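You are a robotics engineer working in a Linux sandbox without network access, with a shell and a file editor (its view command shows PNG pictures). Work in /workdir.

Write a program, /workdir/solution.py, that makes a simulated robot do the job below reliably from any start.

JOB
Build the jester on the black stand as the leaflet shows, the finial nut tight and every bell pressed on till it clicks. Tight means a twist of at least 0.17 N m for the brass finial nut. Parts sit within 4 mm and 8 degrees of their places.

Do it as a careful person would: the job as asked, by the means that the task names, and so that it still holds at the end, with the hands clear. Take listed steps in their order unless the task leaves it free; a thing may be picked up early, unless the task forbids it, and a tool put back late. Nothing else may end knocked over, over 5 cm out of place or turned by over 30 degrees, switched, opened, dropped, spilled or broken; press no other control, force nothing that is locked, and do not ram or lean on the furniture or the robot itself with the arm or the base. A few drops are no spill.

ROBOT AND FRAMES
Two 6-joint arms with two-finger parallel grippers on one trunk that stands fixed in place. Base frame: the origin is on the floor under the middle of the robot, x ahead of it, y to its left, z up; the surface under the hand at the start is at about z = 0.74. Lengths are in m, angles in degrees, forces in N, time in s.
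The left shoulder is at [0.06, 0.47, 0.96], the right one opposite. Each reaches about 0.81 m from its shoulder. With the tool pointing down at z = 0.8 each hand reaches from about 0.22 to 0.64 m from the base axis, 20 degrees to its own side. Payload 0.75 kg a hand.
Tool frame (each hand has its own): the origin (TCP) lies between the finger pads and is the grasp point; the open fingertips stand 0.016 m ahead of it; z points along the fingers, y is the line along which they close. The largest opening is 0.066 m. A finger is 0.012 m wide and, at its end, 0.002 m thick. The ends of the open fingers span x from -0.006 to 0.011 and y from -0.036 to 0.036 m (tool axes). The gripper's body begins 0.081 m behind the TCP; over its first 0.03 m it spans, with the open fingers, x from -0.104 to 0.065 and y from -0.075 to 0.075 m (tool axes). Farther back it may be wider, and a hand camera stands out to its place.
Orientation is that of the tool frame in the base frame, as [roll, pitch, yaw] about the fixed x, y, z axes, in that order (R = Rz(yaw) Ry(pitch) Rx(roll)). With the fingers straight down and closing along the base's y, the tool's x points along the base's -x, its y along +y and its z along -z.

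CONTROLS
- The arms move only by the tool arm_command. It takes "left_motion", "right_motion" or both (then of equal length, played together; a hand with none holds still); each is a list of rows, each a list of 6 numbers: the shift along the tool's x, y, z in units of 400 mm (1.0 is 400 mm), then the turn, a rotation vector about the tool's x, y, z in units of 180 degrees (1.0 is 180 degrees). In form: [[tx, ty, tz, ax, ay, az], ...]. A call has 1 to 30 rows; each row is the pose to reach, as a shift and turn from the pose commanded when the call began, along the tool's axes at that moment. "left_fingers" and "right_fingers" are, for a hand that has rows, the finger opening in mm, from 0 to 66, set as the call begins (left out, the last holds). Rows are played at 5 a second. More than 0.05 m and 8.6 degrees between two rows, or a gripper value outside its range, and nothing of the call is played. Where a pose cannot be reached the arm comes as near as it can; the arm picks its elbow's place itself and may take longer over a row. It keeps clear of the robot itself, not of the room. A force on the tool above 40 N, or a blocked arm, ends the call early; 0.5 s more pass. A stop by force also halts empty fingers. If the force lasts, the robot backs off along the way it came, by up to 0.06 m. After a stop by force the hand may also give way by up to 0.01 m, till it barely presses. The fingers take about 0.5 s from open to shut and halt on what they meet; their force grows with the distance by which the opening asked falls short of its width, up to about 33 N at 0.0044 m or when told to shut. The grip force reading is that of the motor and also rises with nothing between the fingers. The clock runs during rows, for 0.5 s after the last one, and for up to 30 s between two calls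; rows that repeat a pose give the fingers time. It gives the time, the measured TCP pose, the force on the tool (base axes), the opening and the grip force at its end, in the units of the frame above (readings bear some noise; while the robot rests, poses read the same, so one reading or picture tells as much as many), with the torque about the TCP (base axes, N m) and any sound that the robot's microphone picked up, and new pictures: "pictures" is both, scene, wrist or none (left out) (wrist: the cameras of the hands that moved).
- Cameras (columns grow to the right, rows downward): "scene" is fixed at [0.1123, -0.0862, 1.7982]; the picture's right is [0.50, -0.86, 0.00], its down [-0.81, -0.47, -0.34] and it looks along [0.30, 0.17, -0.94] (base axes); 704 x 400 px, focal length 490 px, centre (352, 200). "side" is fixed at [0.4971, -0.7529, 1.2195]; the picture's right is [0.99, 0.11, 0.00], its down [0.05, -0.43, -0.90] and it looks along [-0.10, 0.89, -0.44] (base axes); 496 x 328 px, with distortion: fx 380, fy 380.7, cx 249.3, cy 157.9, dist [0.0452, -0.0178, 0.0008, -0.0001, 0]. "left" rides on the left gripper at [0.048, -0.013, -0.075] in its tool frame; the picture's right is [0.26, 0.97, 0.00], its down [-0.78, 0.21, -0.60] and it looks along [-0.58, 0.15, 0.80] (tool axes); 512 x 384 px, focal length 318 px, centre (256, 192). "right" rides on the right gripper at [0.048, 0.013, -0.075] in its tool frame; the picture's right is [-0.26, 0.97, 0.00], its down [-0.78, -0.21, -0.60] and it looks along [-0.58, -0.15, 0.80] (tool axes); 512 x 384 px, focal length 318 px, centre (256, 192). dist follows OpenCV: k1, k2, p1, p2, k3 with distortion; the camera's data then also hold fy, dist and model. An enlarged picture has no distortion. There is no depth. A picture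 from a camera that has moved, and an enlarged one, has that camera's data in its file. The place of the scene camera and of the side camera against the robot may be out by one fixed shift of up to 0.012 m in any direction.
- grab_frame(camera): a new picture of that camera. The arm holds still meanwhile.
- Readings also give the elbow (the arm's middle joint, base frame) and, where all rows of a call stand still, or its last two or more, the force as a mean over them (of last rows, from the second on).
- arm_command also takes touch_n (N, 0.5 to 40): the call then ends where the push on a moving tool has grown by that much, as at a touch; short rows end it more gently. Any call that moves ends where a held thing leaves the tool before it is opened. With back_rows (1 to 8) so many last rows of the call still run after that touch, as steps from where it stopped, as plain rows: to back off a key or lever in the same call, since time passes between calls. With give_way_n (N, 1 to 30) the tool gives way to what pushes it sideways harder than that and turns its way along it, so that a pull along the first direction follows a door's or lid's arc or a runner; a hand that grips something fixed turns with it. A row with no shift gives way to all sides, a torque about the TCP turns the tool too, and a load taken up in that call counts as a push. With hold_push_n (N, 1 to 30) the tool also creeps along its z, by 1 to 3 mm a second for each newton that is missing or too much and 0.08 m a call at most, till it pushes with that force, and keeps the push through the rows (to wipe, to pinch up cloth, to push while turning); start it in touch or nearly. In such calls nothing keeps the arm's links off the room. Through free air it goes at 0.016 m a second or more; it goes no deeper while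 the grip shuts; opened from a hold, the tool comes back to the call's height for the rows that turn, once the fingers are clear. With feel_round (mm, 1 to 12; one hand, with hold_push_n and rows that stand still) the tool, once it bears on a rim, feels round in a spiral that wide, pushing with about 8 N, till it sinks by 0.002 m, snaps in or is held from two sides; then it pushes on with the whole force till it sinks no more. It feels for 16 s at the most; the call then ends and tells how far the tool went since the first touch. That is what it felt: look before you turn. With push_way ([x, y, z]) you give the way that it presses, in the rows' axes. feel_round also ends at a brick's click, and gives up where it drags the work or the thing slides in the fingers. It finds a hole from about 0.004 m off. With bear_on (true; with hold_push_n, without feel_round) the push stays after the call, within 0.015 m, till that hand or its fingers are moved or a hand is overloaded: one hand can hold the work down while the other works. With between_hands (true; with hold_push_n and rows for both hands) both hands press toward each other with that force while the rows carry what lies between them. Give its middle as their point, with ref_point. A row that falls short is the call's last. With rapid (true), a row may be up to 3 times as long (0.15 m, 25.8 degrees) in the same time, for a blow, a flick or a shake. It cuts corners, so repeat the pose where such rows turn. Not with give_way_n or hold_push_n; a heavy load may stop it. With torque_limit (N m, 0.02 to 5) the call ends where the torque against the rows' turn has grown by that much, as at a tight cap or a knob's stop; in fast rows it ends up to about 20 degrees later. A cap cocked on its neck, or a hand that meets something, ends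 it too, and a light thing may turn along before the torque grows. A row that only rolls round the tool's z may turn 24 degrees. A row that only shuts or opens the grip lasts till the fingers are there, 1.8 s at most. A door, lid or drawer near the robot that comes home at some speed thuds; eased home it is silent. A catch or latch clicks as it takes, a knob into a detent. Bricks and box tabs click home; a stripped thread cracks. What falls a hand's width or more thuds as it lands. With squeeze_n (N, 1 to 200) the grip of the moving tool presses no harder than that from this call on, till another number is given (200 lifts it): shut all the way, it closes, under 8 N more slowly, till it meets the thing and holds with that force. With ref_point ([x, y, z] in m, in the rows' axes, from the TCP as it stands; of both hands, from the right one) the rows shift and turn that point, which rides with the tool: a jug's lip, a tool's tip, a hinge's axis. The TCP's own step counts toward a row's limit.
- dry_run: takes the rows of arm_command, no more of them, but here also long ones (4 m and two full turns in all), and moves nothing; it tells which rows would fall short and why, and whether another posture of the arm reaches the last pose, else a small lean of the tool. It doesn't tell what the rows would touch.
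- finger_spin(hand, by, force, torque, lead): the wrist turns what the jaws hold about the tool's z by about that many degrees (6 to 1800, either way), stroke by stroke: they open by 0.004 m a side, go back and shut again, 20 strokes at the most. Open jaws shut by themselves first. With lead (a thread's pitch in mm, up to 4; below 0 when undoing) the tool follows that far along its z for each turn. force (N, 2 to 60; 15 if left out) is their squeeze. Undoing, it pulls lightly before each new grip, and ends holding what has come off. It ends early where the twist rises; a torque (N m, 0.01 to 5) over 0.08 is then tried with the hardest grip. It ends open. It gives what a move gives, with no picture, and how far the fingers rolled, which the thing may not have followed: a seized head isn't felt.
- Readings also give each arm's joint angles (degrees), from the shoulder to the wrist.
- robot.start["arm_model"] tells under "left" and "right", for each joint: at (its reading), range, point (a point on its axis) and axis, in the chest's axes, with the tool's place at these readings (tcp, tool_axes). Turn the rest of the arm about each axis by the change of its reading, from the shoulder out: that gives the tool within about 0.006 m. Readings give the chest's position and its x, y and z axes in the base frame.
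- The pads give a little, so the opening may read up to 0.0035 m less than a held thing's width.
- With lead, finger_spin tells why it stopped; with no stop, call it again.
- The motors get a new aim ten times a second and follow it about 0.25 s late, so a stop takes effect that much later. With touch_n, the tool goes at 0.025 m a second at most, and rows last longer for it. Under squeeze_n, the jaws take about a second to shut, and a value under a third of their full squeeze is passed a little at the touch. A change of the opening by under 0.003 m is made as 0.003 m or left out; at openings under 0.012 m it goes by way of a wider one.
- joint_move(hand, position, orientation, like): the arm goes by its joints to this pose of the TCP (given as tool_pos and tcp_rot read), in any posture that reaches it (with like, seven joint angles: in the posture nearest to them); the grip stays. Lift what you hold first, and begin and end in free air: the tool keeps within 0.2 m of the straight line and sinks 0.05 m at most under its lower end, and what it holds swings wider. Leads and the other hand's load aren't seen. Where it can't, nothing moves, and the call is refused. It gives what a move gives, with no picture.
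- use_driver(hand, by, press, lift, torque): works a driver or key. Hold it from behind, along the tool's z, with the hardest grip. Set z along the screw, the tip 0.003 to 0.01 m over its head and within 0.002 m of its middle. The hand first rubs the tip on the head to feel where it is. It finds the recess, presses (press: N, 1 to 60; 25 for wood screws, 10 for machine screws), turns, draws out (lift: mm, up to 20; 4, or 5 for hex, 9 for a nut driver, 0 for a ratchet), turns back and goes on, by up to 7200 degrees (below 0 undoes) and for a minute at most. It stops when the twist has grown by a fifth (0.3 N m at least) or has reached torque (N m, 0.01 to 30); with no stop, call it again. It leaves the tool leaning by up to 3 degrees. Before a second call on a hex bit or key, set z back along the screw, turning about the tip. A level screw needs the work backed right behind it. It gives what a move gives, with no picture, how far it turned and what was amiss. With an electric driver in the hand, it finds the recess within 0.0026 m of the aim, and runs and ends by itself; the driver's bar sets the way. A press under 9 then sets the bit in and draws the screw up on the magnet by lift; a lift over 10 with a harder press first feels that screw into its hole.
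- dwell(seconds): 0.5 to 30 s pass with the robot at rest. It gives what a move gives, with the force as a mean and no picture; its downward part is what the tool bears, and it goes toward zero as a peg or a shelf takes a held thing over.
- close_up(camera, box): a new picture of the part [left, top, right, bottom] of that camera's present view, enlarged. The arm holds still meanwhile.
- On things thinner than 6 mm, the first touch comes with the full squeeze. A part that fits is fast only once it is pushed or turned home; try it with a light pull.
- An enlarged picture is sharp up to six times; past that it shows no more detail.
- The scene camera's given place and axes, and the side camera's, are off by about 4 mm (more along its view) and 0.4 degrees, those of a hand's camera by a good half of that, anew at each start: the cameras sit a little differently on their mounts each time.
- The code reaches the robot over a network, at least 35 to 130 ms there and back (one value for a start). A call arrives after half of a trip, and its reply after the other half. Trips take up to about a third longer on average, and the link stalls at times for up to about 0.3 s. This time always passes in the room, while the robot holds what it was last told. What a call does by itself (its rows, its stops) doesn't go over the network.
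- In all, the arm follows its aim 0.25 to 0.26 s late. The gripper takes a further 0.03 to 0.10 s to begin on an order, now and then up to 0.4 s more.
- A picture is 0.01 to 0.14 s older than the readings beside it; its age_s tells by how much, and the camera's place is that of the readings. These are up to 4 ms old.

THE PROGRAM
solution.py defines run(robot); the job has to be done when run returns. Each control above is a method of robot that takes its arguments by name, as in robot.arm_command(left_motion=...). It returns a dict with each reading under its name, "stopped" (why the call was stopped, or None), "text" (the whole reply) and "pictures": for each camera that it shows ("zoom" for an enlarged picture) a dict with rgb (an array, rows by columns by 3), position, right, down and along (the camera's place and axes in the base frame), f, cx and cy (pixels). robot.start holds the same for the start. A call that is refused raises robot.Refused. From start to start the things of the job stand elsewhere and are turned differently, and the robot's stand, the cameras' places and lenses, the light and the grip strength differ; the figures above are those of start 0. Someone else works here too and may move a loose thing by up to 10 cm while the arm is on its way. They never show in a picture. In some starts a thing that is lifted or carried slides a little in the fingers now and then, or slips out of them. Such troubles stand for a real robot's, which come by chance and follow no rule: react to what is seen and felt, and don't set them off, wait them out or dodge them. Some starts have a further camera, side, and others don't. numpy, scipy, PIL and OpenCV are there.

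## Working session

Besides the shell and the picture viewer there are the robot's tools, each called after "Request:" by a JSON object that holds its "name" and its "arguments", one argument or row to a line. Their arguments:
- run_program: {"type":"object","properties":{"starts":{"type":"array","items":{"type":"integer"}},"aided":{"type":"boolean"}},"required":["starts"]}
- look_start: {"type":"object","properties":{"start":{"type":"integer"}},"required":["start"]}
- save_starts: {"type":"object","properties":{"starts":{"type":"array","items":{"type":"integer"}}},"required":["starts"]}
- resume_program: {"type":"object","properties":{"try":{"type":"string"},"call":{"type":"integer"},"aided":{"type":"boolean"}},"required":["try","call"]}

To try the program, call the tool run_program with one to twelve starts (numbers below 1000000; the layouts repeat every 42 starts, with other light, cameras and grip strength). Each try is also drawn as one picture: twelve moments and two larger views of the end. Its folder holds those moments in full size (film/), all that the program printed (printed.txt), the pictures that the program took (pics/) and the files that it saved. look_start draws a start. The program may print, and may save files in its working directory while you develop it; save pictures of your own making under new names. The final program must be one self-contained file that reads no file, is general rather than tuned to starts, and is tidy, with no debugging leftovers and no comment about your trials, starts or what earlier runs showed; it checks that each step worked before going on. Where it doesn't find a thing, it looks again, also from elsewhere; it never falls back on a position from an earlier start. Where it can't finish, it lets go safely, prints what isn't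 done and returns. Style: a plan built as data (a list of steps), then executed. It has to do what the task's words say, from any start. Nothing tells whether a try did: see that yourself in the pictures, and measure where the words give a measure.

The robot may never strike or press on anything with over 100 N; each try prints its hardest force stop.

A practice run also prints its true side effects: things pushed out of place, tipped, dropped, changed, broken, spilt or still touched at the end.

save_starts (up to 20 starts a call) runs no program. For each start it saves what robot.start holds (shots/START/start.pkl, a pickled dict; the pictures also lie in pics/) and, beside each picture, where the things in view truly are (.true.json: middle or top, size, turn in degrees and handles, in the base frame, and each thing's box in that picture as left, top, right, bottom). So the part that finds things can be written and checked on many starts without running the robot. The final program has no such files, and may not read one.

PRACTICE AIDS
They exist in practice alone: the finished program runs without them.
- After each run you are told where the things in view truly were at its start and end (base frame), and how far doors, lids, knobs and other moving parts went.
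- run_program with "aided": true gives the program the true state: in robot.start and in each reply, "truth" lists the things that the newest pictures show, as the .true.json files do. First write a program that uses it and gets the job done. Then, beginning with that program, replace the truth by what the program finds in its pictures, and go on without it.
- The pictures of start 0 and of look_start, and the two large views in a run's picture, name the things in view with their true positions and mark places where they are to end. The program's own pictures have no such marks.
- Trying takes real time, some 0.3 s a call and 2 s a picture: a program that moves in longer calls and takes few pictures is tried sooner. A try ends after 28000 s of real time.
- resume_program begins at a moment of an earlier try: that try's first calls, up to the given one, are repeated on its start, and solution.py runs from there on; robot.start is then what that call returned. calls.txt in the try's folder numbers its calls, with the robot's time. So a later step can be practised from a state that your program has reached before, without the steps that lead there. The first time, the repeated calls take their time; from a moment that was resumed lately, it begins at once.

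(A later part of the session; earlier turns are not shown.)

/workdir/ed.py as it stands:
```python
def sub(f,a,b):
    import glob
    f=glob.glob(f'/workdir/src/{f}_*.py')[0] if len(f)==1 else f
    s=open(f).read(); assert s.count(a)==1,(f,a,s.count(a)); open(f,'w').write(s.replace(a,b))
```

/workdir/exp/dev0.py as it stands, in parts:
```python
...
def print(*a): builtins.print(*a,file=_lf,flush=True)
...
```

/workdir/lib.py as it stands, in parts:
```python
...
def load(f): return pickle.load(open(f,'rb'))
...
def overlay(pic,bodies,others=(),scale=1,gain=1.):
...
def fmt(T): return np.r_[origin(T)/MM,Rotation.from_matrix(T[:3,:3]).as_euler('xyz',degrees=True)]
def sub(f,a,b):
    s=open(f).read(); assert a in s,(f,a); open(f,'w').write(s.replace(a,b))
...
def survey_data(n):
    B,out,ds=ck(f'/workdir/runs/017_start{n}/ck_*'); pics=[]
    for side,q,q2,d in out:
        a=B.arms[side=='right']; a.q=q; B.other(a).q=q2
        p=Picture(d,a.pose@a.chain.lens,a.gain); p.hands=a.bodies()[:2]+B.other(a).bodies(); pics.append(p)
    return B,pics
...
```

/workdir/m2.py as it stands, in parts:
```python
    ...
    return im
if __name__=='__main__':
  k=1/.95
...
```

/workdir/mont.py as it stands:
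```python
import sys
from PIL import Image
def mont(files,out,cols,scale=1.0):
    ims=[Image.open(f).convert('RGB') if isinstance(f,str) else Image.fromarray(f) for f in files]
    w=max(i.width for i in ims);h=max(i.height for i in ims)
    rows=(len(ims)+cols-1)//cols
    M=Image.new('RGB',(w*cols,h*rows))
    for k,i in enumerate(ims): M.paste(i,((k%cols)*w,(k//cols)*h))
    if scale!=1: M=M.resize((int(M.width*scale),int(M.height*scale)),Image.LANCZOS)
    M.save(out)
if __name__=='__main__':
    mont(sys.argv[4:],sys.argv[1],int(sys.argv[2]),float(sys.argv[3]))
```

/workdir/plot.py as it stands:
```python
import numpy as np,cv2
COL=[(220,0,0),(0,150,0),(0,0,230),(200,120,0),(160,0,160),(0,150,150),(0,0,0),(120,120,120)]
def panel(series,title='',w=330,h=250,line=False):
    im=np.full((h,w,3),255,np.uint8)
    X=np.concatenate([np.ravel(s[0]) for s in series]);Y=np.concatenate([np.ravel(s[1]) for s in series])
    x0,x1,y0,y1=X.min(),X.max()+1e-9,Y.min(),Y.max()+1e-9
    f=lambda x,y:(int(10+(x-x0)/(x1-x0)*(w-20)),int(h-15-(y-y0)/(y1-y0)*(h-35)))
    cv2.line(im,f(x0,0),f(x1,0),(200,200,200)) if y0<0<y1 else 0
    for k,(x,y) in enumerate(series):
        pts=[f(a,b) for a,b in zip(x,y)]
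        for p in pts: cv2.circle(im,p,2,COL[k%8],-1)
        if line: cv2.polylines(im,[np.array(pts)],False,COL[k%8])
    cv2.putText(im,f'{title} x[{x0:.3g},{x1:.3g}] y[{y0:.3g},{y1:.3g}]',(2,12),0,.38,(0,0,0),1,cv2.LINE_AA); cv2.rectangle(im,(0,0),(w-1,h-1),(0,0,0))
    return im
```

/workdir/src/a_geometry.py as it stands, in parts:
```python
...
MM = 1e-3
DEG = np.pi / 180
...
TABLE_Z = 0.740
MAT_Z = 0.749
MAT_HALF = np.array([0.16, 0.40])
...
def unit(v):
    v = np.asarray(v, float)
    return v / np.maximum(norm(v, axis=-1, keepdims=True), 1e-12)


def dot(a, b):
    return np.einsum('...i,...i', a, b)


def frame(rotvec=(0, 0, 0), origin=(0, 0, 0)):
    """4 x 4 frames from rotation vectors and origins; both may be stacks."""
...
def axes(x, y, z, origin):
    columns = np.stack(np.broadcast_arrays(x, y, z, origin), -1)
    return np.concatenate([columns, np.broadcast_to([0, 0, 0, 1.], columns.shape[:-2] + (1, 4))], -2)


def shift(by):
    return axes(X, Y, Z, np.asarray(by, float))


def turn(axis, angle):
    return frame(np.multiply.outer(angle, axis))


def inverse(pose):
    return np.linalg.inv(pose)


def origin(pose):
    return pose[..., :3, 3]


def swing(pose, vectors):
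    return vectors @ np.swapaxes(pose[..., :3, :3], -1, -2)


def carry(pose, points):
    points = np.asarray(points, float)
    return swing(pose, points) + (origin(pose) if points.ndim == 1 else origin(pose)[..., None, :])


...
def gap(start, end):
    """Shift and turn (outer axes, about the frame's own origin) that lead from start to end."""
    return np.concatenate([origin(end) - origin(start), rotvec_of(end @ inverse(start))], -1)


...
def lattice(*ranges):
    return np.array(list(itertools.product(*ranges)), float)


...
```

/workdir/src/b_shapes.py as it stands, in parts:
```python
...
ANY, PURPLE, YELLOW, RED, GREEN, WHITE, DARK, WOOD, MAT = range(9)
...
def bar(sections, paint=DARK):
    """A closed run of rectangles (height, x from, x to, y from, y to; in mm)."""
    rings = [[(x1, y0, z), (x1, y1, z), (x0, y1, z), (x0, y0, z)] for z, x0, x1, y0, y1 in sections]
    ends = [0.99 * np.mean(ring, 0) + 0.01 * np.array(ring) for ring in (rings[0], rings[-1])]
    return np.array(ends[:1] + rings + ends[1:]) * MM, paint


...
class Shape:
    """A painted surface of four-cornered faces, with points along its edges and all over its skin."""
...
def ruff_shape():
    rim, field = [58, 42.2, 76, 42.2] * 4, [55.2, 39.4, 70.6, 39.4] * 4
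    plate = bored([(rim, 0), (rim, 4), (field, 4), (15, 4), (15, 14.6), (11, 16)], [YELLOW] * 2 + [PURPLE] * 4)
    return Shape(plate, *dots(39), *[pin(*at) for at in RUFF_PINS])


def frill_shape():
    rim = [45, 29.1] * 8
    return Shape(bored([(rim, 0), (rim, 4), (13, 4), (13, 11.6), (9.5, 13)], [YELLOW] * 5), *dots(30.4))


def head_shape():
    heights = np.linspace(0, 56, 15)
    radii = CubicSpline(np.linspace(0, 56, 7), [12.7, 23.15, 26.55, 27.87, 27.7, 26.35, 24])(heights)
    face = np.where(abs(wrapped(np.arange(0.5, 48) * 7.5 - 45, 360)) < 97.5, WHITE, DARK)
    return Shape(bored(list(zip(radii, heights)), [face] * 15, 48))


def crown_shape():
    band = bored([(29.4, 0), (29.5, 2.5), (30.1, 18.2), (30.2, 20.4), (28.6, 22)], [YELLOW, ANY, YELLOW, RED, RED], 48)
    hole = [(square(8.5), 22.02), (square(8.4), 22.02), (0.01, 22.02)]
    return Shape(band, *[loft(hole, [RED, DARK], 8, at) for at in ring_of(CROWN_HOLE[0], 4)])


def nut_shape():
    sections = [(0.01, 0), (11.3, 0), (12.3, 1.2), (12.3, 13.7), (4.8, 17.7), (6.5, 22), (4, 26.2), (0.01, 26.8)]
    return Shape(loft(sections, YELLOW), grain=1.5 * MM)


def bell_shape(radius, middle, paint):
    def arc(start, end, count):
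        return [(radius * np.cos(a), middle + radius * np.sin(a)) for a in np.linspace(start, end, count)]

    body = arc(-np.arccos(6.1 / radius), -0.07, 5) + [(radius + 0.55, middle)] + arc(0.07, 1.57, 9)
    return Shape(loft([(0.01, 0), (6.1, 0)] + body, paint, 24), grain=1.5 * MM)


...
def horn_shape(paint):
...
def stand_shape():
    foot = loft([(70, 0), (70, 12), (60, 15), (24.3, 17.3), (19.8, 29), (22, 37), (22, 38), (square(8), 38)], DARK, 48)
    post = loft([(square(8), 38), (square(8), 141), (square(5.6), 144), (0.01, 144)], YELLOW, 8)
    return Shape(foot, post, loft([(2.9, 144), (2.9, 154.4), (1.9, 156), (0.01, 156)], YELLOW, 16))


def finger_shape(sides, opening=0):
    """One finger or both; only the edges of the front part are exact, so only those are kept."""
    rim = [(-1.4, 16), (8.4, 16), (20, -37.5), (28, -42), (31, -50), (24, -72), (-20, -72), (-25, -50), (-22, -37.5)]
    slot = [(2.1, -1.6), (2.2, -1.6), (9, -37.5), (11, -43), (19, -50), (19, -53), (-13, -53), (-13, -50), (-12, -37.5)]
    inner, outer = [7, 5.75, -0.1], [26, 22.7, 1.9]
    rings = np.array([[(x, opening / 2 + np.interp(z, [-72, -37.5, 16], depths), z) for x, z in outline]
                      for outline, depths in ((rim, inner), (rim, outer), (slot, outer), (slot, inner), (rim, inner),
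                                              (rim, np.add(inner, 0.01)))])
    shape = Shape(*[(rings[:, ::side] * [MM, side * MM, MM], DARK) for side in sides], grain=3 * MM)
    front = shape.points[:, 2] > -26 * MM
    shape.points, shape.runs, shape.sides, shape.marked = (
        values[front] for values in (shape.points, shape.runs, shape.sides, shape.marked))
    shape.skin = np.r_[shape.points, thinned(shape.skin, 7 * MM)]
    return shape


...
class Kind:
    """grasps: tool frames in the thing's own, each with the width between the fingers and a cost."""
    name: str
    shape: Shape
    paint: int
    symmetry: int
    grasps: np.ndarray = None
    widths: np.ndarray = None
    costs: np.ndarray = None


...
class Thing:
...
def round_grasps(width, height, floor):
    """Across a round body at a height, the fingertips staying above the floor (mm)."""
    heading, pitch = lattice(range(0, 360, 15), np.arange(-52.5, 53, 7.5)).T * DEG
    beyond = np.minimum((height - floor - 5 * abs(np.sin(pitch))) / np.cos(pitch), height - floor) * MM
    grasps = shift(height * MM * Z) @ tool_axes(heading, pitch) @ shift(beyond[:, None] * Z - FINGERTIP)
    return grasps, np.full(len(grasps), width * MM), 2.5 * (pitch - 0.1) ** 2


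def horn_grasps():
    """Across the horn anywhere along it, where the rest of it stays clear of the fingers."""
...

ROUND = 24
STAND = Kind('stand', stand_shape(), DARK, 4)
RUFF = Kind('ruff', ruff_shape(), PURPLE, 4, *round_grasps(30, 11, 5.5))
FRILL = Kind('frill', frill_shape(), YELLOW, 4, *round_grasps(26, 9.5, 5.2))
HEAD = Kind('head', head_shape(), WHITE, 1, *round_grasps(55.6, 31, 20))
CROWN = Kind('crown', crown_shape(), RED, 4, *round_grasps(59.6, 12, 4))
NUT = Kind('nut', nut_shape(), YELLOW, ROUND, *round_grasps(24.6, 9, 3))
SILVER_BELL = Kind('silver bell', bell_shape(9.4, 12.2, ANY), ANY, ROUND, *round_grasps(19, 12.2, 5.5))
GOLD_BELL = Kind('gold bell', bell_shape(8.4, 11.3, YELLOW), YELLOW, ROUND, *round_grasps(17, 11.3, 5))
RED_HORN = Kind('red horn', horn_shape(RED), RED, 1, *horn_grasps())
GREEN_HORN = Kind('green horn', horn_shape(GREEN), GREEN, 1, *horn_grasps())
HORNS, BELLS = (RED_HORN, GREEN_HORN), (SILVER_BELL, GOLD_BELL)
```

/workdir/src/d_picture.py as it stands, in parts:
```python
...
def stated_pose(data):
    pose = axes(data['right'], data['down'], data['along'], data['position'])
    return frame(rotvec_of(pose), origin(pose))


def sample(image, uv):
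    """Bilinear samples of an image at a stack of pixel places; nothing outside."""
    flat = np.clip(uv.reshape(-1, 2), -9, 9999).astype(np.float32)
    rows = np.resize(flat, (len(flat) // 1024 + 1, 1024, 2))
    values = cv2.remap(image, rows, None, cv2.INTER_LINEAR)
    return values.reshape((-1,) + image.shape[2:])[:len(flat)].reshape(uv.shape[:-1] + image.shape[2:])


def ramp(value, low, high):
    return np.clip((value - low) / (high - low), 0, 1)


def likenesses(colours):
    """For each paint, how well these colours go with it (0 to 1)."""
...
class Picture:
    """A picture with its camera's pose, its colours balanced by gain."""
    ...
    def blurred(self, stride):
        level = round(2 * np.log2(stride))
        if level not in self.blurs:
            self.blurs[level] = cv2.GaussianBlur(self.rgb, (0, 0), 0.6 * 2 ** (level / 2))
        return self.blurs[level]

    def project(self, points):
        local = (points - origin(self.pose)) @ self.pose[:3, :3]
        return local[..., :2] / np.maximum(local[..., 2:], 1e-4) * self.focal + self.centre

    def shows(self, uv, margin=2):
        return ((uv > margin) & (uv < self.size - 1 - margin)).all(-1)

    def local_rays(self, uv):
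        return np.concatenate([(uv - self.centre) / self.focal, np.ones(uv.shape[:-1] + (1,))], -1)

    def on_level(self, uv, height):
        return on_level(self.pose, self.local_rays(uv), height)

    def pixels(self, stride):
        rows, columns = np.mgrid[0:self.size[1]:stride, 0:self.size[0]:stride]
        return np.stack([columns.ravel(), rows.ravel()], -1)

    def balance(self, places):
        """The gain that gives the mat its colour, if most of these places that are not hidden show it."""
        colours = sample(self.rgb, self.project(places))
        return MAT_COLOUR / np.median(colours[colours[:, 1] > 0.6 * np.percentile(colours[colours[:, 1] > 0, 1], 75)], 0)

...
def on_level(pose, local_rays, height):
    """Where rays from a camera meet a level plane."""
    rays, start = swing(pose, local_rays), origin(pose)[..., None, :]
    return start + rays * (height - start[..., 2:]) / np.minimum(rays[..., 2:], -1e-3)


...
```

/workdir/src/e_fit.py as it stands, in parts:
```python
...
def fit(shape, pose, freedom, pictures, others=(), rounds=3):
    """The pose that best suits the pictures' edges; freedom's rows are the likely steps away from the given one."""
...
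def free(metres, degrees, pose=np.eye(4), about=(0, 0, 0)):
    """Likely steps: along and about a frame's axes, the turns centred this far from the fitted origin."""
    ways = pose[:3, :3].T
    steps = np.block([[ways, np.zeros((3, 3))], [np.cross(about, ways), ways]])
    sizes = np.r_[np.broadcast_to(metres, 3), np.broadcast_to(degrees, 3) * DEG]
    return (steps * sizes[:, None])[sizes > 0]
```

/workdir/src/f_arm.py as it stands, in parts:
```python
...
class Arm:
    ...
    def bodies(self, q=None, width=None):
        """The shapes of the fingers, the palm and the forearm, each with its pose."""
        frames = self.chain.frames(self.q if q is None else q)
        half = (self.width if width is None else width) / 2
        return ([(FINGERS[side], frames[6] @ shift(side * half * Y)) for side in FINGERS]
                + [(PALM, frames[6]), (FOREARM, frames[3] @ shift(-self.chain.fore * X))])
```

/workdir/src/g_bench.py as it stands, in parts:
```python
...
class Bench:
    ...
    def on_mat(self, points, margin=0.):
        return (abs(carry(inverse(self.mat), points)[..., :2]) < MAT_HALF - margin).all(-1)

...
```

View /workdir/v/a.png

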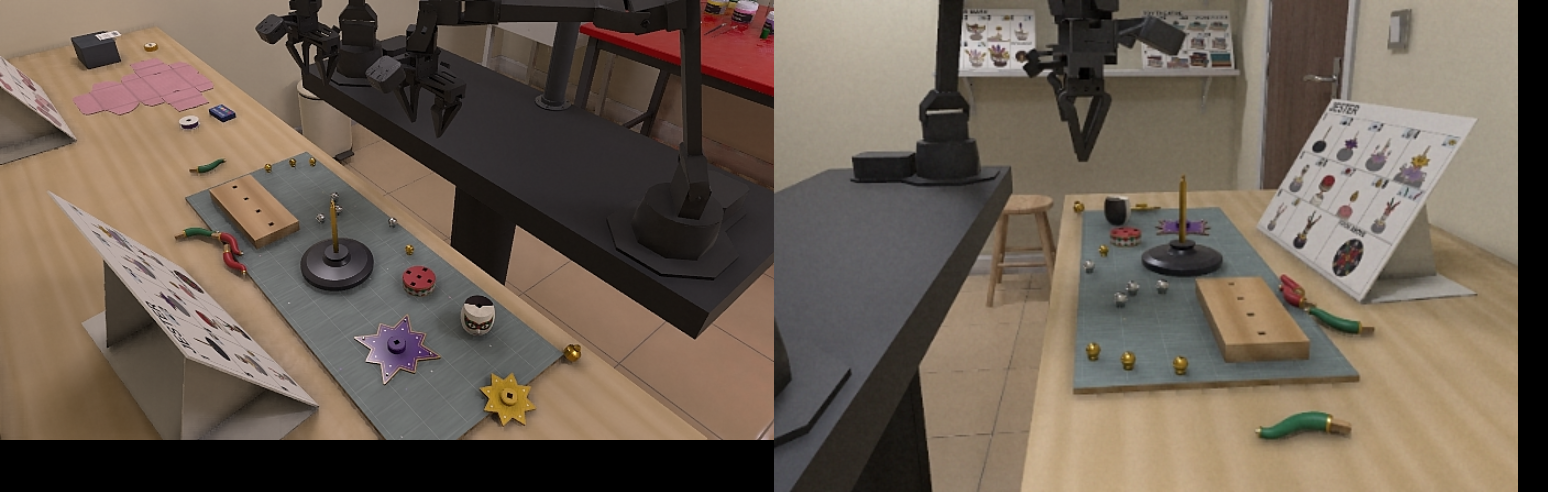

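```bash
cd /workdir && python3 - <<'E'
from lib import *
s=load('shots/2/start.pkl'); P=[Picture(s['pictures'][k],stated_pose(s['pictures'][k])) for k in ('scene','side')]
def tri(a,b):
    uv=[np.array(a)/1.1,(np.array(b)-[774,0])/1.5]; A=0;c=0
    for p,u in zip(P,uv):
        r=unit(swing(p.pose,p.local_rays(u))); M=np.eye(3)-np.outer(r,r); A=A+M; c=c+M@origin(p.pose)
    return np.linalg.solve(A,c)
b=tri((700,315),(1007,166)); print('bench',b/MM,P[0].on_level(np.array([[312,62],[560,215]])/1.1,b[2])/MM)
print('base front',P[0].on_level(np.array([[637,195],[660,172]])/1.1,b[2]+.07)/MM)
a,b,c=tri((317,407),(1258,230)),tri((186,358),(1332,100)),tri((48,192),(1476,119)); print(a/MM,b/MM,c/MM,norm(b-a),norm(c-b),np.arcsin(unit(b-a)[2])/DEG)
for n in (3,6,11,17):
    d=load(f'shots/{n}/start.pkl')['pictures']['scene']; p=Picture(d,stated_pose(d)); xs=np.arange(.1,.3,.002)
    print(n,[round(xs[np.argmax(sample(p.rgb,p.project(np.c_[xs,0*xs+y,0*xs+.83])).sum(1)>300)],3) for y in (-.3,-.1,0,.3)])
E
```

```text
bench [176.91 582.48 824.05] [[ 135.04 -628.96  824.05]
 [ 153.28  289.4   824.05]]
base front [[ 80.72 385.67 894.05]
 [-20.19 371.15 894.05]]
[718.18 297.02 734.9 ] [866.3  318.27 999.71] [ 911.93  -92.84 1002.15] 0.3041676776425792 0.4136473408533818 60.53077527246133
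3 [np.float64(0.166), np.float64(0.278), np.float64(0.28), np.float64(0.198)]
6 [np.float64(0.222), np.float64(0.222), np.float64(0.222), np.float64(0.222)]
11 [np.float64(0.214), np.float64(0.296), np.float64(0.298), np.float64(0.218)]
17 [np.float64(0.216), np.float64(0.1), np.float64(0.1), np.float64(0.212)]
```

```bash
cd /workdir && python3 - <<'E'
from ed import sub
sub('b','''    """grasps: tool frames in the thing's own, each with the width between the fingers and a cost."""''','''    """lean: how far it may lie tilted; grasps: tool frames in its own, each with its width and a cost."""''')
sub('b','''    symmetry: int
''','''    symmetry: int
    lean: int = 0
''')
s=open('src/b_shapes.py').read()
s=s[:s.index('ROUND = 24')]+'''ROUND = 24
LEAFLET = Kind('leaflet', Shape(bar([(0, 0, 170, -210, 210), (260, 150, 154, -210, 210)], WHITE), grain=6 * MM), WHITE, 1)
RACK = Kind('rack', Shape(bar([(z, -50, 50, -110, 110) for z in (0, 24)], WOOD), grain=3 * MM), WOOD, 2)
STAND = Kind('stand', stand_shape(), DARK, 4)
RUFF = Kind('ruff', ruff_shape(), PURPLE, 4, 5, *round_grasps(30, 11, 5.5))
FRILL = Kind('frill', frill_shape(), YELLOW, 4, 10, *round_grasps(26, 9.5, 5.2))
HEAD = Kind('head', head_shape(), WHITE, 1, 120, *round_grasps(55.6, 31, 20))
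CROWN = Kind('crown', crown_shape(), RED, 4, 10, *round_grasps(59.6, 12, 4))
NUT = Kind('nut', nut_shape(), YELLOW, ROUND, 120, *round_grasps(24.6, 9, 3))
SILVER_BELL = Kind('silver bell', bell_shape(9.4, 12.2, ANY), ANY, ROUND, 150, *round_grasps(19, 12.2, 5.5))
GOLD_BELL = Kind('gold bell', bell_shape(8.4, 11.3, YELLOW), YELLOW, ROUND, 150, *round_grasps(17, 11.3, 5))
RED_HORN = Kind('red horn', horn_shape(RED), RED, 1, 150, *horn_grasps())
GREEN_HORN = Kind('green horn', horn_shape(GREEN), GREEN, 1, 150, *horn_grasps())
HORNS, BELLS = (RED_HORN, GREEN_HORN), (SILVER_BELL, GOLD_BELL)
'''
open('src/b_shapes.py','w').write(s)
sub('d','''    def balance(self''','''    def covered(self, bodies):
        """The pixels that show any of the (shape, pose) bodies, with a small margin."""
        mask = np.zeros(self.rgb.shape[:2], np.uint8)
        for shape, pose in bodies:
            eye = carry(inverse(pose), origin(self.pose))
            quads = self.project(carry(pose, shape.quads[dot(shape.normals, eye - shape.quads[:, 0]) > 0]))
            inside = (quads.max(1) > 0).all(1) & (quads.min(1) < self.size).all(1) & (abs(quads) < 1e4).all((1, 2))
            for quad in np.round(quads[inside]).astype(np.int32):
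                cv2.fillConvexPoly(mask, quad, 1)
        return cv2.dilate(mask, np.ones((7, 7))) > 0

    def balance(self''')
E
cat > src/h_search.py <<'E'


# ---------------------------------------------------------------- finding things

SEARCHED = np.array([[-0.185, -0.66], [0.36, 0.6]])


def attitudes(kind, step=30):
    """Turns that cover the ways in which a kind of thing may lie."""
    spins = [0] if kind.symmetry == ROUND else range(0, 360 // kind.symmetry, step if kind.lean > step else 10)
    leans = [(0, 0)] + list(itertools.product(range(0, 360, step), range(step, kind.lean + 1, step)))
    heading, tilt, spin = np.array([lean + (spin,) for lean in leans for spin in spins]).T * DEG
    return turn(Z, heading) @ turn(Y, tilt) @ turn(Z, spin)


def play_of(kind, metres, degrees):
    """The sizes of the likely shifts and turns of a resting thing, in its own axes."""
    tilt = min(degrees, kind.lean / 2)
    return [metres, metres, metres * tilt / degrees], [tilt, tilt, degrees * (kind.symmetry != ROUND)]


def best_fit(kind, poses, metres, degrees, pictures, others):
    fits = [fit(kind.shape, pose, free(*play_of(kind, metres, degrees), pose, swing(pose, kind.shape.middle)),
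                pictures, others) for pose in poses]
    return max(fits, key=lambda f: f.share ** 2 * f.length * (1.15 if f.pose[2, 2] > 0.98 else 1))


class Search:
    """Finds things by their paints in whole pictures, leaving out what is known already."""

    def __init__(self, bench, pictures):
        self.bench, self.pictures = bench, pictures
        self.votes = [self.paint_votes(picture) for picture in pictures]
        self.tried = []
        for thing in bench.things:
            self.explain(thing)

    def paint_votes(self, picture):
        """For each paint and pixel, whether a thing of that paint is there (100), is not (-100) or is hidden (0)."""
        places = picture.on_level(picture.pixels(1), MAT_Z).reshape(picture.rgb.shape)
        plan = carry(inverse(self.bench.mat), places)[..., :2]
        seen = ~picture.covered(picture.hands) & (plan[..., 0] > SEARCHED[0, 0])
        colours = picture.blurred(1.4)
        logs = np.log(colours + 12)
        surroundings = cv2.medianBlur(np.minimum(colours * 0.7, 255).astype(np.uint8), 45) / 0.7
        foreign = ramp(norm(logs - np.log(surroundings + 12), axis=-1), 0.12, 0.3)
        for ground in (self.bench.on_mat(places, 3 * MM), ~self.bench.on_mat(places, -10 * MM)):
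            ground = ground & seen
            near = ground & (abs(plan) < MAT_HALF + 0.06).all(-1)
            if near.any():
                change = logs[ground] - np.median(logs[near], 0)
                unlike = np.maximum(ramp(np.ptp(change, axis=1), 0.1, 0.2), ramp(abs(change[:, 1] + 0.1), 0.35, 0.5))
                foreign[ground] = np.maximum(foreign[ground], unlike)
        return ((200 * likenesses(colours) * foreign - 100) * seen).astype(np.int8)

    def explain(self, thing):
        paints = [paint for paint in range(MAT) if thing.kind is not RACK or paint not in (RED, GREEN)]
        for picture, votes in zip(self.pictures, self.votes):
            votes[paints] *= ~picture.covered([thing.body])

    def poll(self, paint, points):
        """Each picture's votes for a paint at a stack of points."""
        for picture, votes in zip(self.pictures, self.votes):
            uv = picture.project(points)
            columns, rows = np.moveaxis(np.clip(uv + 0.5, 0, picture.size - 1).astype(int), -1, 0)
            yield picture, votes[paint, rows, columns] * picture.shows(uv, 0) / 100

    def places(self, kind, height):
        """Places where the pictures agree on a patch of the kind's paint, the clearest first."""
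        cell = 4 * MM
        xs, ys = (np.arange(low, high, cell) for low, high in SEARCHED.T)
        found = []
        for level in (0.003, 0.02, 0.045) if kind in HORNS else (height,):
            points = carry(self.bench.mat, np.stack(np.broadcast_arrays(xs[:, None], ys, level), -1))
            votes = np.array([votes for _, votes in self.poll(kind.paint, points)])
            width = np.clip(0.25 * kind.shape.radius, 4 * MM, 20 * MM) / cell
            ayes, cast = (cv2.GaussianBlur(v.sum(0), (0, 0), width) for v in (np.maximum(votes, 0), abs(votes)))
            shares = ayes / (cast + 0.7)
            peaks = (shares > 0.14) & (shares >= cv2.dilate(shares, np.ones((5, 5))))
            found += zip(shares[peaks], points[peaks])
        return [point for _, point in sorted(found, key=lambda place: -place[0])]

    def match(self, kind, poses, count):
        """Moves the most promising poses about till the kind's paint covers most votes."""
        shape, random = kind.shape, np.random.default_rng(0)
        picked = random.choice(np.nonzero(shape.paints[shape.skin_faces] == kind.paint)[0], 200)
        points, normals = shape.skin[picked], shape.normals[shape.skin_faces[picked]]

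        def marks(poses):
            places, facing, total = carry(poses, points), swing(poses, normals), 0
            for picture, votes in self.poll(kind.paint, places):
                sights = origin(picture.pose) - places
                total = total + (votes * np.maximum(dot(facing, sights), 0) / dot(sights, sights) ** 1.5).sum(-1)
            return total

        poses = poses[np.argsort(-marks(poses))[:3 * count]]
        metres, degrees = play_of(kind, 0.08 * shape.radius, 10)
        for scale in (1, 0.8, 0.6, 0.4, 0.25):
            steps = np.r_[[np.zeros(6)], random.normal(size=(30, 6))] * scale
            moves = frame(steps[:, 3:] * degrees * DEG, steps[:, :3] * metres + shape.middle) @ shift(-shape.middle)
            trials = poses[:, None] @ moves
            results = marks(trials)
            poses = trials[range(len(poses)), results.argmax(1)]
        distinct = []
        for pose in poses[np.argsort(-results.max(1))]:
            if all(norm(gap(other, pose)[3:]) > 25 * DEG for other in distinct):
                distinct.append(pose)
        return distinct[:count]

    def find(self, kind):
        """Adds the likeliest further thing of a kind to the bench, if there is one."""
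        heart = kind.shape.skin[kind.shape.paints[kind.shape.skin_faces] == kind.paint].mean(0)
        for place in self.places(kind, heart[2]):
            if any(other is kind and norm(place - there) < 15 * MM for other, there in self.tried):
                continue
            self.tried.append((kind, place))
            if kind is LEAFLET:
                x, y, yaw = lattice(np.arange(0.17, 0.33, 0.02), np.arange(-0.3, 0.31, 0.03), range(-24, 25, 8)).T
                poses = self.bench.mat @ shift(np.c_[x, y, 0 * x + TABLE_Z - MAT_Z]) @ turn(Z, yaw * DEG)
            else:
                poses = shift(place) @ attitudes(kind, 180 if kind.symmetry == ROUND else 30) @ shift(-heart)
            pictures = [picture for picture, vote in self.poll(kind.paint, place) if vote or kind.shape.radius > 0.06]
            poses = self.match(kind, poses, 4 if kind in HORNS else 2)
            found = best_fit(kind, poses, 1.5 * MM + 0.02 * kind.shape.radius, 5, pictures, self.bench.bodies())
            self.log.append((kind.name, place, found))
            if found.share > 0.15:
                self.bench.things.append(Thing(kind, found.pose))
                self.explain(self.bench.things[-1])
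                return
E
cat > s1.py <<'E'
from lib import *
import json
PARTS=[RACK,LEAFLET,STAND,RUFF,FRILL,CROWN,HEAD]+[RED_HORN,GREEN_HORN]*2+[NUT]+[GOLD_BELL]*4+[SILVER_BELL]*4
def one(n):
    B,pics=survey_data(n); t0=time.time(); S=Search(B,pics); S.log=[]; T=[time.time()-t0]
    for k in PARTS: t0=time.time(); S.find(k); T.append(time.time()-t0)
    truth=[t for f in glob.glob(f'shots/{n}/pics/*.true.json') for t in json.load(open(f))['things']]
    off=np.array([t for t in truth if 'stand' in t['name']][0]['centre'])-[t for t in B.things if t.kind is STAND][0].middle; off[2]=0
    s=f'{n} %.0fs '%sum(T)
    for name,place,f in S.log:
        k=[k for k in PARTS if k.name==name][0]; c=carry(f.pose,k.shape.middle)+off
        t=min(truth,key=lambda t:norm(c-t['centre'])); e=norm(c-t['centre'])/MM
        s+='| %s %.2f'%(name[:2]+name.split()[-1][0]*(' ' in name),f.share)+('' if k in (RACK,LEAFLET) or e<3 and name in t['name'] else ' (%s %.0f)'%(t['name'],e) if e<25 else ' (? %d %d)'%tuple(c[:2]/MM))
    print(s,flush=True); return B,pics,S,T
if __name__=='__main__':
    for n in map(int,sys.argv[1:]): B,pics,S,T=one(n)
    print(np.array(T))
    mont([overlay(p,B.bodies()) for p in pics],'v/a.png',4,.75)
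E
python3 s1.py 12
```

```text
12 10s | ra 0.84| le 0.05| le 0.05| le 0.05| le 0.05| le 0.05| le 0.05| st 0.49| ru 0.17| fr 0.41| cr 0.27| he 0.19 (? 691 -135)| reh 0.61| grh 0.38| reh 0.55| grh 0.48| nu 0.50| gob 0.50| gob 0.51 (? 421 -295)| gob 0.51| gob 0.56| sib 0.15 (masked jester head 22)| sib 0.15 (masked jester head 23)| sib 0.27 (? 676 109)| sib 0.20 (? 670 223)| sib 0.39 (? 684 82)
[0.95 0.36 2.59 0.49 0.84 0.3  0.38 0.36 0.79 0.84 0.73 0.68 0.08 0.12 0.1  0.09 0.09 0.12 0.2  0.11 0.11]
```

View /workdir/v/a.png

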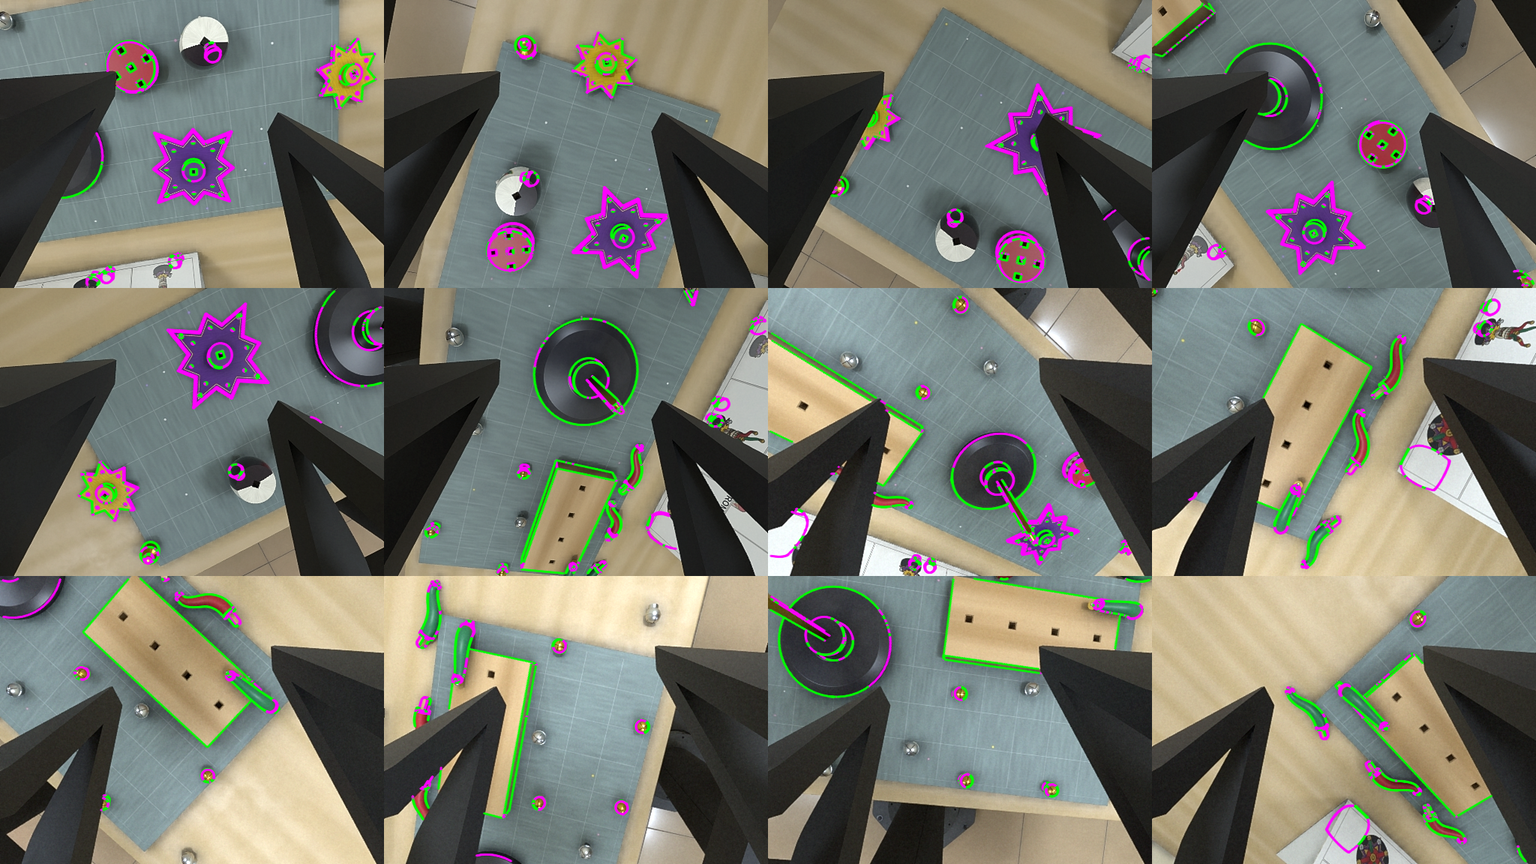

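```bash
cd /workdir && python3 - <<'E'
from lib import *
B,pics=survey_data(12); S=Search(B,pics); S.log=[]
x, y, yaw = lattice(np.arange(0.17, 0.33, 0.02), np.arange(-0.3, 0.31, 0.03), range(-24, 25, 8)).T
poses = B.mat @ shift(np.c_[x, y, 0 * x + TABLE_Z - MAT_Z]) @ turn(Z, yaw * DEG)
P=S.match(LEAFLET,poses,1)[0]; print(fmt(P)); f=best_fit(LEAFLET,[P],.005,2,pics,[]); print(fmt(f.pose),f.share)
ks=(0,5,7,11)
mont([overlay(pics[k],[(LEAFLET.shape,f.pose)]) for k in ks]+[np.moveaxis((S.votes[k][[WHITE,ANY,YELLOW]].astype(int)+120).astype(np.uint8),0,-1) for k in ks],'v/a.png',4,.7)
E
```

```text
[653.37 -46.71 740.     0.     0.    17.91]
[658.97 -46.24 740.     0.     0.    17.23] 0.04808299987309561
```

View /workdir/v/a.png

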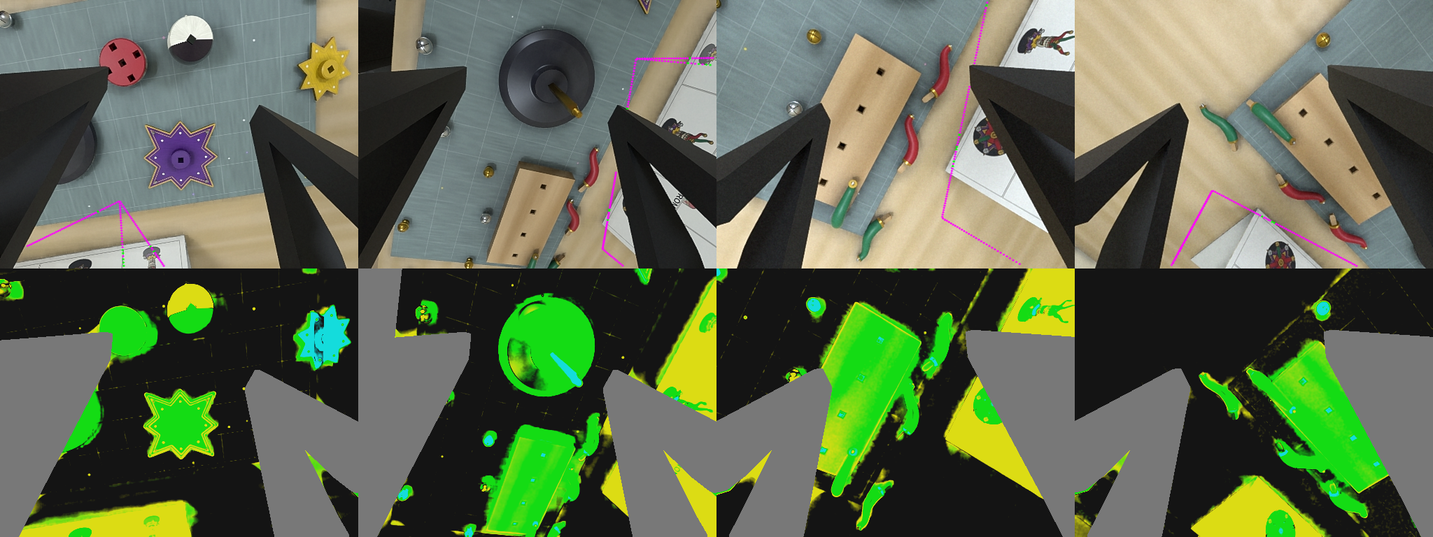

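```bash
cd /workdir && python3 - <<'E'
from ed import sub
sub('d','''            eye = carry(inverse(pose), origin(self.pose))
            quads = self.project(carry(pose, shape.quads[dot(shape.normals, eye - shape.quads[:, 0]) > 0]))
            inside = (quads.max(1) > 0).all(1) & (quads.min(1) < self.size).all(1) & (abs(quads) < 1e4).all((1, 2))
            for quad in np.round(quads[inside]).astype(np.int32):
                cv2.fillConvexPoly(mask, quad, 1)
''','''            corners = carry(pose, shape.quads[:, 0])
            corners = corners[carry(inverse(self.pose), corners)[:, 2] > 5 * MM]
            if len(corners):
                cv2.fillConvexPoly(mask, cv2.convexHull(np.round(self.project(corners)).astype(np.int32)), 1)
''')
sub('b','''LEAFLET = Kind('leaflet', Shape(bar([(0, 0, 170, -210, 210), (260, 150, 154, -210, 210)], WHITE), grain=6 * MM), WHITE, 1)''',"""LEAFLET = Kind('leaflet', leaflet_shape(), WHITE, 1)""")
sub('b','''def finger_shape(''','''def leaflet_shape():
    """With its prop; only the foot of the page is painted, as the hands' cameras see little more."""
    sections = [(height, 0.577 * height, 155, -210, 210) for height in (0, 60, 260)]
    return Shape(bar(sections, [ANY, (ANY, ANY, WHITE, ANY), ANY, ANY]), grain=6 * MM)


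def finger_shape(''')
sub('h','''        foreign = ramp(norm(logs - np.log(surroundings + 12), axis=-1), 0.12, 0.3)
        for ground in (self.bench.on_mat(places, 3 * MM), ~self.bench.on_mat(places, -10 * MM)):
            ground = ground & seen
            near = ground & (abs(plan) < MAT_HALF + 0.06).all(-1)
            if near.any():
                change = logs[ground] - np.median(logs[near], 0)
                unlike = np.maximum(ramp(np.ptp(change, axis=1), 0.1, 0.2), ramp(abs(change[:, 1] + 0.1), 0.35, 0.5))
                foreign[ground] = np.maximum(foreign[ground], unlike)
''','''        foreign = np.ones(seen.shape)
        for ground in (self.bench.on_mat(places, -10 * MM), ~self.bench.on_mat(places, 3 * MM)):
            near = ground & seen & (abs(plan) < MAT_HALF + 0.06).all(-1)
            if near.any():
                change = logs[ground] - np.median(logs[near], 0)
                foreign[ground] *= np.maximum(ramp(np.ptp(change, axis=1), 0.1, 0.2),
                                              ramp(abs(change[:, 1] + 0.1), 0.35, 0.5))
        foreign = np.maximum(foreign, ramp(norm(logs - np.log(surroundings + 12), axis=-1), 0.12, 0.3))
''')
sub('h','''            shares = ayes / (cast + 0.7)
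            peaks = (shares > 0.14) &''','''            shares = ayes / (cast + 0.7)
            shares -= 0.8 * cv2.GaussianBlur(shares, (0, 0), 4 * width)
            peaks = (shares > 0.12) &''')
sub('h','found.share > 0.15','found.share > (0.25 if kind.symmetry == ROUND else 0.08)')
E
python3 s1.py 0 1 2 4 7 9 10 14 16 17 12
```

```text
0 9s | ra 0.85| le 0.51| st 0.49| ru 0.17| fr 0.45 (yellow frill 4)| cr 0.21| he 0.57| reh 0.53 (red horn 4)| grh 0.49 (green horn 3)| reh 0.63 (red horn 4)| grh 0.56 (green horn 3)| nu 0.46 (brass finial nut 4)| gob 0.52| gob 0.53 (? 357 -237)| gob 0.54 (gold bell 3)| gob 0.39| sib 0.26 (silver bell 12)| sib 0.19 (brass finial nut 22)| sib 0.15 (? 594 -252)| sib 0.25 (? 577 -253)| sib 0.25 (green horn 23)| sib 0.17 (red horn 15)| sib 0.55| sib 0.08 (? 394 307)| sib 0.59 (silver bell 3)| sib 0.50 (? 392 10)
1 9s | ra 0.80| le 0.29| st 0.46| ru 0.14| fr 0.34| cr 0.22| he 0.46 (masked jester head 3)| reh 0.51| grh 0.30 (green horn 11)| reh 0.00 (red horn 14)| reh 0.00 (red horn 7)| reh 0.15 (red horn 23)| grh 0.20 (green horn 20)| nu 0.34| gob 0.52 (? 334 -147)| gob 0.47| gob 0.48| gob 0.30 (gold bell 5)| sib 0.36 (? 466 -98)| sib 0.26 (silver bell 9)| sib 0.47 (silver bell 3)| sib 0.45 (? 537 -92)
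2 9s | ra 0.84| le 0.44| st 0.45| ru 0.13| fr 0.34 (yellow frill 4)| cr 0.18| he 0.21 (masked jester head 12)| reh 0.56| grh 0.33 (green horn 7)| reh 0.52| grh 0.55 (green horn 3)| nu 0.19 (? 382 135)| nu 0.16 (gold bell 4)| nu 0.19 (gold bell 4)| nu 0.13 (gold bell 2)| nu 0.41 (brass finial nut 9)| gob 0.55 (? 386 135)| gob 0.39 (gold bell 4)| gob 0.54| gob 0.43 (gold bell 3)| sib 0.29 (silver bell 11)| sib 0.20 (? 720 322)| sib 0.14 (? 443 348)| sib 0.20 (? 632 -109)| sib 0.45| sib 0.10 (? 414 381)| sib 0.49 (? 426 -56)| sib 0.04 (? 443 247)| sib 0.23 (? 389 142)| sib 0.06 (? 586 -58)| sib 0.08 (? 718 115)| sib 0.46
4 8s | ra 0.80| le 0.49| st 0.49| ru 0.17| fr 0.52| cr 0.17| he 0.23 (masked jester head 5)| reh 0.66| grh 0.56| reh 0.51| grh 0.44| nu 0.51| gob 0.47| gob 0.53| gob 0.45| gob 0.41 (? 312 -371)| sib 0.16 (? 355 106)| sib 0.05 (? 345 204)| sib 0.16 (silver bell 15)| sib 0.22 (? 345 191)| sib 0.53| sib 0.40 (red horn 23)| sib 0.42 (silver bell 7)| sib 0.13 (? 561 -382)| sib 0.18 (? 588 323)| sib 0.11 (? 267 224)| sib 0.11 (? 653 -65)| sib 0.44 (silver bell 6)
7 8s | ra 0.56| le 0.47| st 0.43| ru 0.14| fr 0.38| cr 0.21| he 0.47| reh 0.54| grh 0.26 (green horn 6)| reh 0.59| grh 0.21 (green horn 7)| nu 0.44| gob 0.40| gob 0.44 (? 312 -271)| gob 0.46| gob 0.39| sib 0.35 (silver bell 9)| sib 0.25 (? 461 -42)| sib 0.16 (? 486 -42)| sib 0.20 (? 671 256)| sib 0.11 (? 542 -44)| sib 0.33 (? 409 -262)| sib 0.26 (? 560 -129)
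9 8s | ra 0.60| le 0.40| st 0.49| ru 0.16| fr 0.39| cr 0.18| he 0.48| reh 0.55| grh 0.56| reh 0.51 (red horn 5)| grh 0.27 (green horn 4)| nu 0.50| gob 0.52 (? 418 -89)| gob 0.47| gob 0.57| gob 0.53| sib 0.21 (? 467 -74)| sib 0.10 (? 352 322)| sib 0.16 (? 576 -325)| sib 0.25 (? 327 197)| sib 0.13 (? 545 -74)| sib 0.49| sib 0.30 (? 563 -148)| sib 0.51 (silver bell 5)
10 8s | ra 0.85| le 0.47| st 0.50| ru 0.13| fr 0.41| cr 0.22| he 0.17 (masked jester head 7)| reh 0.57| grh 0.47| reh 0.60| grh 0.27 (green horn 4)| nu 0.34 (brass finial nut 4)| gob 0.48| gob 0.51| gob 0.29 (? 312 153)| gob 0.63| sib 0.27 (? 341 403)| sib 0.06 (? 463 320)| sib 0.26 (? 613 -187)| sib 0.22 (? 573 -81)| sib 0.40 (? 399 -152)| sib 0.22 (? 572 -117)| sib 0.21 (? 616 -131)| sib 0.06 (? 476 -237)| sib 0.46 (silver bell 4)
14 9s | ra 0.54| le 0.49| st 0.50| ru 0.15| fr 0.35| cr 0.22| he 0.24 (masked jester head 3)| reh 0.57| grh 0.49| reh 0.54| grh 0.36 (green horn 5)| nu 0.46| gob 0.53| gob 0.34| gob 0.47| gob 0.43 (? 290 13)| sib 0.23 (? 465 -66)| sib 0.16 (brass finial nut 16)| sib 0.17 (? 662 233)| sib 0.15 (? 545 -67)| sib 0.17 (? 566 -138)| sib 0.21 (? 566 -208)| sib 0.11 (? 394 286)| sib 0.30 (silver bell 9)| sib 0.10 (gold bell 12)| sib 0.43 (silver bell 4)| sib 0.15 (? 563 -253)| sib 0.38 (? 429 -317)| sib 0.35
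16 9s | ra 0.73| le 0.55| st 0.44| ru 0.16| fr 0.41| cr 0.21| he 0.53| reh 0.32 (red horn 10)| grh 0.25 (green horn 10)| reh 0.50| grh 0.24 (green horn 6)| nu 0.43 (brass finial nut 7)| gob 0.46 (? 386 -182)| gob 0.33 (gold bell 8)| gob 0.35 (gold bell 11)| gob 0.39| sib 0.12 (? 533 61)| sib 0.23 (silver bell 11)| sib 0.30 (? 565 -191)| sib 0.24 (? 557 -214)| sib 0.07 (? 481 -177)| sib 0.22 (? 273 527)| sib 0.24 (brass finial nut 16)| sib 0.33 (? 542 -216)| sib 0.20 (? 335 277)| sib 0.38 (? 427 -199)| sib 0.45
17 9s | ra 0.87| le 0.56| st 0.47| ru 0.17| fr 0.51| cr 0.22 (harlequin crown 3)| he 0.23| reh 0.60| grh 0.56| reh 0.56| grh 0.46| nu 0.43| gob 0.57| gob 0.55| gob 0.52 (? 401 -344)| gob 0.51| sib 0.13 (? 404 368)| sib 0.10 (? 543 -89)| sib 0.22 (silver bell 15)| sib 0.37 (silver bell 9)| sib 0.16 (brass finial nut 17)| sib 0.48| sib 0.16 (red horn 19)| sib 0.36 (? 440 -297)| sib 0.33 (? 377 273)
12 8s | ra 0.57| le 0.50| st 0.49| ru 0.17| fr 0.41| cr 0.27| he 0.55| reh 0.62| grh 0.38| reh 0.56| grh 0.48| nu 0.16 (? 416 -296)| nu 0.45| gob 0.50| gob 0.51 (? 421 -295)| gob 0.51| gob 0.56| sib 0.34 (silver bell 10)| sib 0.46| sib 0.23 (brass finial nut 17)| sib 0.45 (? 316 -349)| sib 0.21 (? 680 266)| sib 0.23 (? 385 262)| sib 0.51
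[0.88 0.33 0.38 0.48 0.88 0.3  0.39 0.4  0.75 0.86 0.76 0.69 0.15 0.12 0.1  0.09 0.09 0.09 0.11 0.14 0.24]
```

```bash
cd /workdir && python3 - <<'E'
from s1 import *
ims=[]
for n in (1,16):
    B,pics,S,T=one(n); ks=(7,8,11)
    ims+=[overlay(pics[k],[t.body for t in B.things if t.kind in HORNS],[B.things[0].body]) for k in ks]+[np.moveaxis((Search.paint_votes(S,pics[k])[[RED,GREEN,WHITE]].astype(int)+120).astype(np.uint8),0,-1) for k in ks[:1]]
mont(ims,'v/a.png',4,.8)
E
```

```text
1 9s | ra 0.80| le 0.29| st 0.46| ru 0.14| fr 0.34| cr 0.22| he 0.46 (masked jester head 3)| reh 0.51| grh 0.30 (green horn 11)| reh 0.00 (red horn 14)| reh 0.00 (red horn 7)| reh 0.15 (red horn 23)| grh 0.20 (green horn 20)| nu 0.34| gob 0.52 (? 334 -147)| gob 0.47| gob 0.48| gob 0.30 (gold bell 5)| sib 0.36 (? 466 -98)| sib 0.26 (silver bell 9)| sib 0.47 (silver bell 3)| sib 0.45 (? 537 -92)
16 8s | ra 0.73| le 0.55| st 0.44| ru 0.16| fr 0.41| cr 0.21| he 0.53| reh 0.32 (red horn 10)| grh 0.25 (green horn 10)| reh 0.50| grh 0.24 (green horn 6)| nu 0.43 (brass finial nut 7)| gob 0.46 (? 386 -182)| gob 0.33 (gold bell 8)| gob 0.35 (gold bell 11)| gob 0.39| sib 0.12 (? 533 61)| sib 0.23 (silver bell 11)| sib 0.30 (? 565 -191)| sib 0.24 (? 557 -214)| sib 0.07 (? 481 -177)| sib 0.22 (? 273 527)| sib 0.24 (brass finial nut 16)| sib 0.33 (? 542 -216)| sib 0.20 (? 335 277)| sib 0.38 (? 427 -199)| sib 0.45
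```

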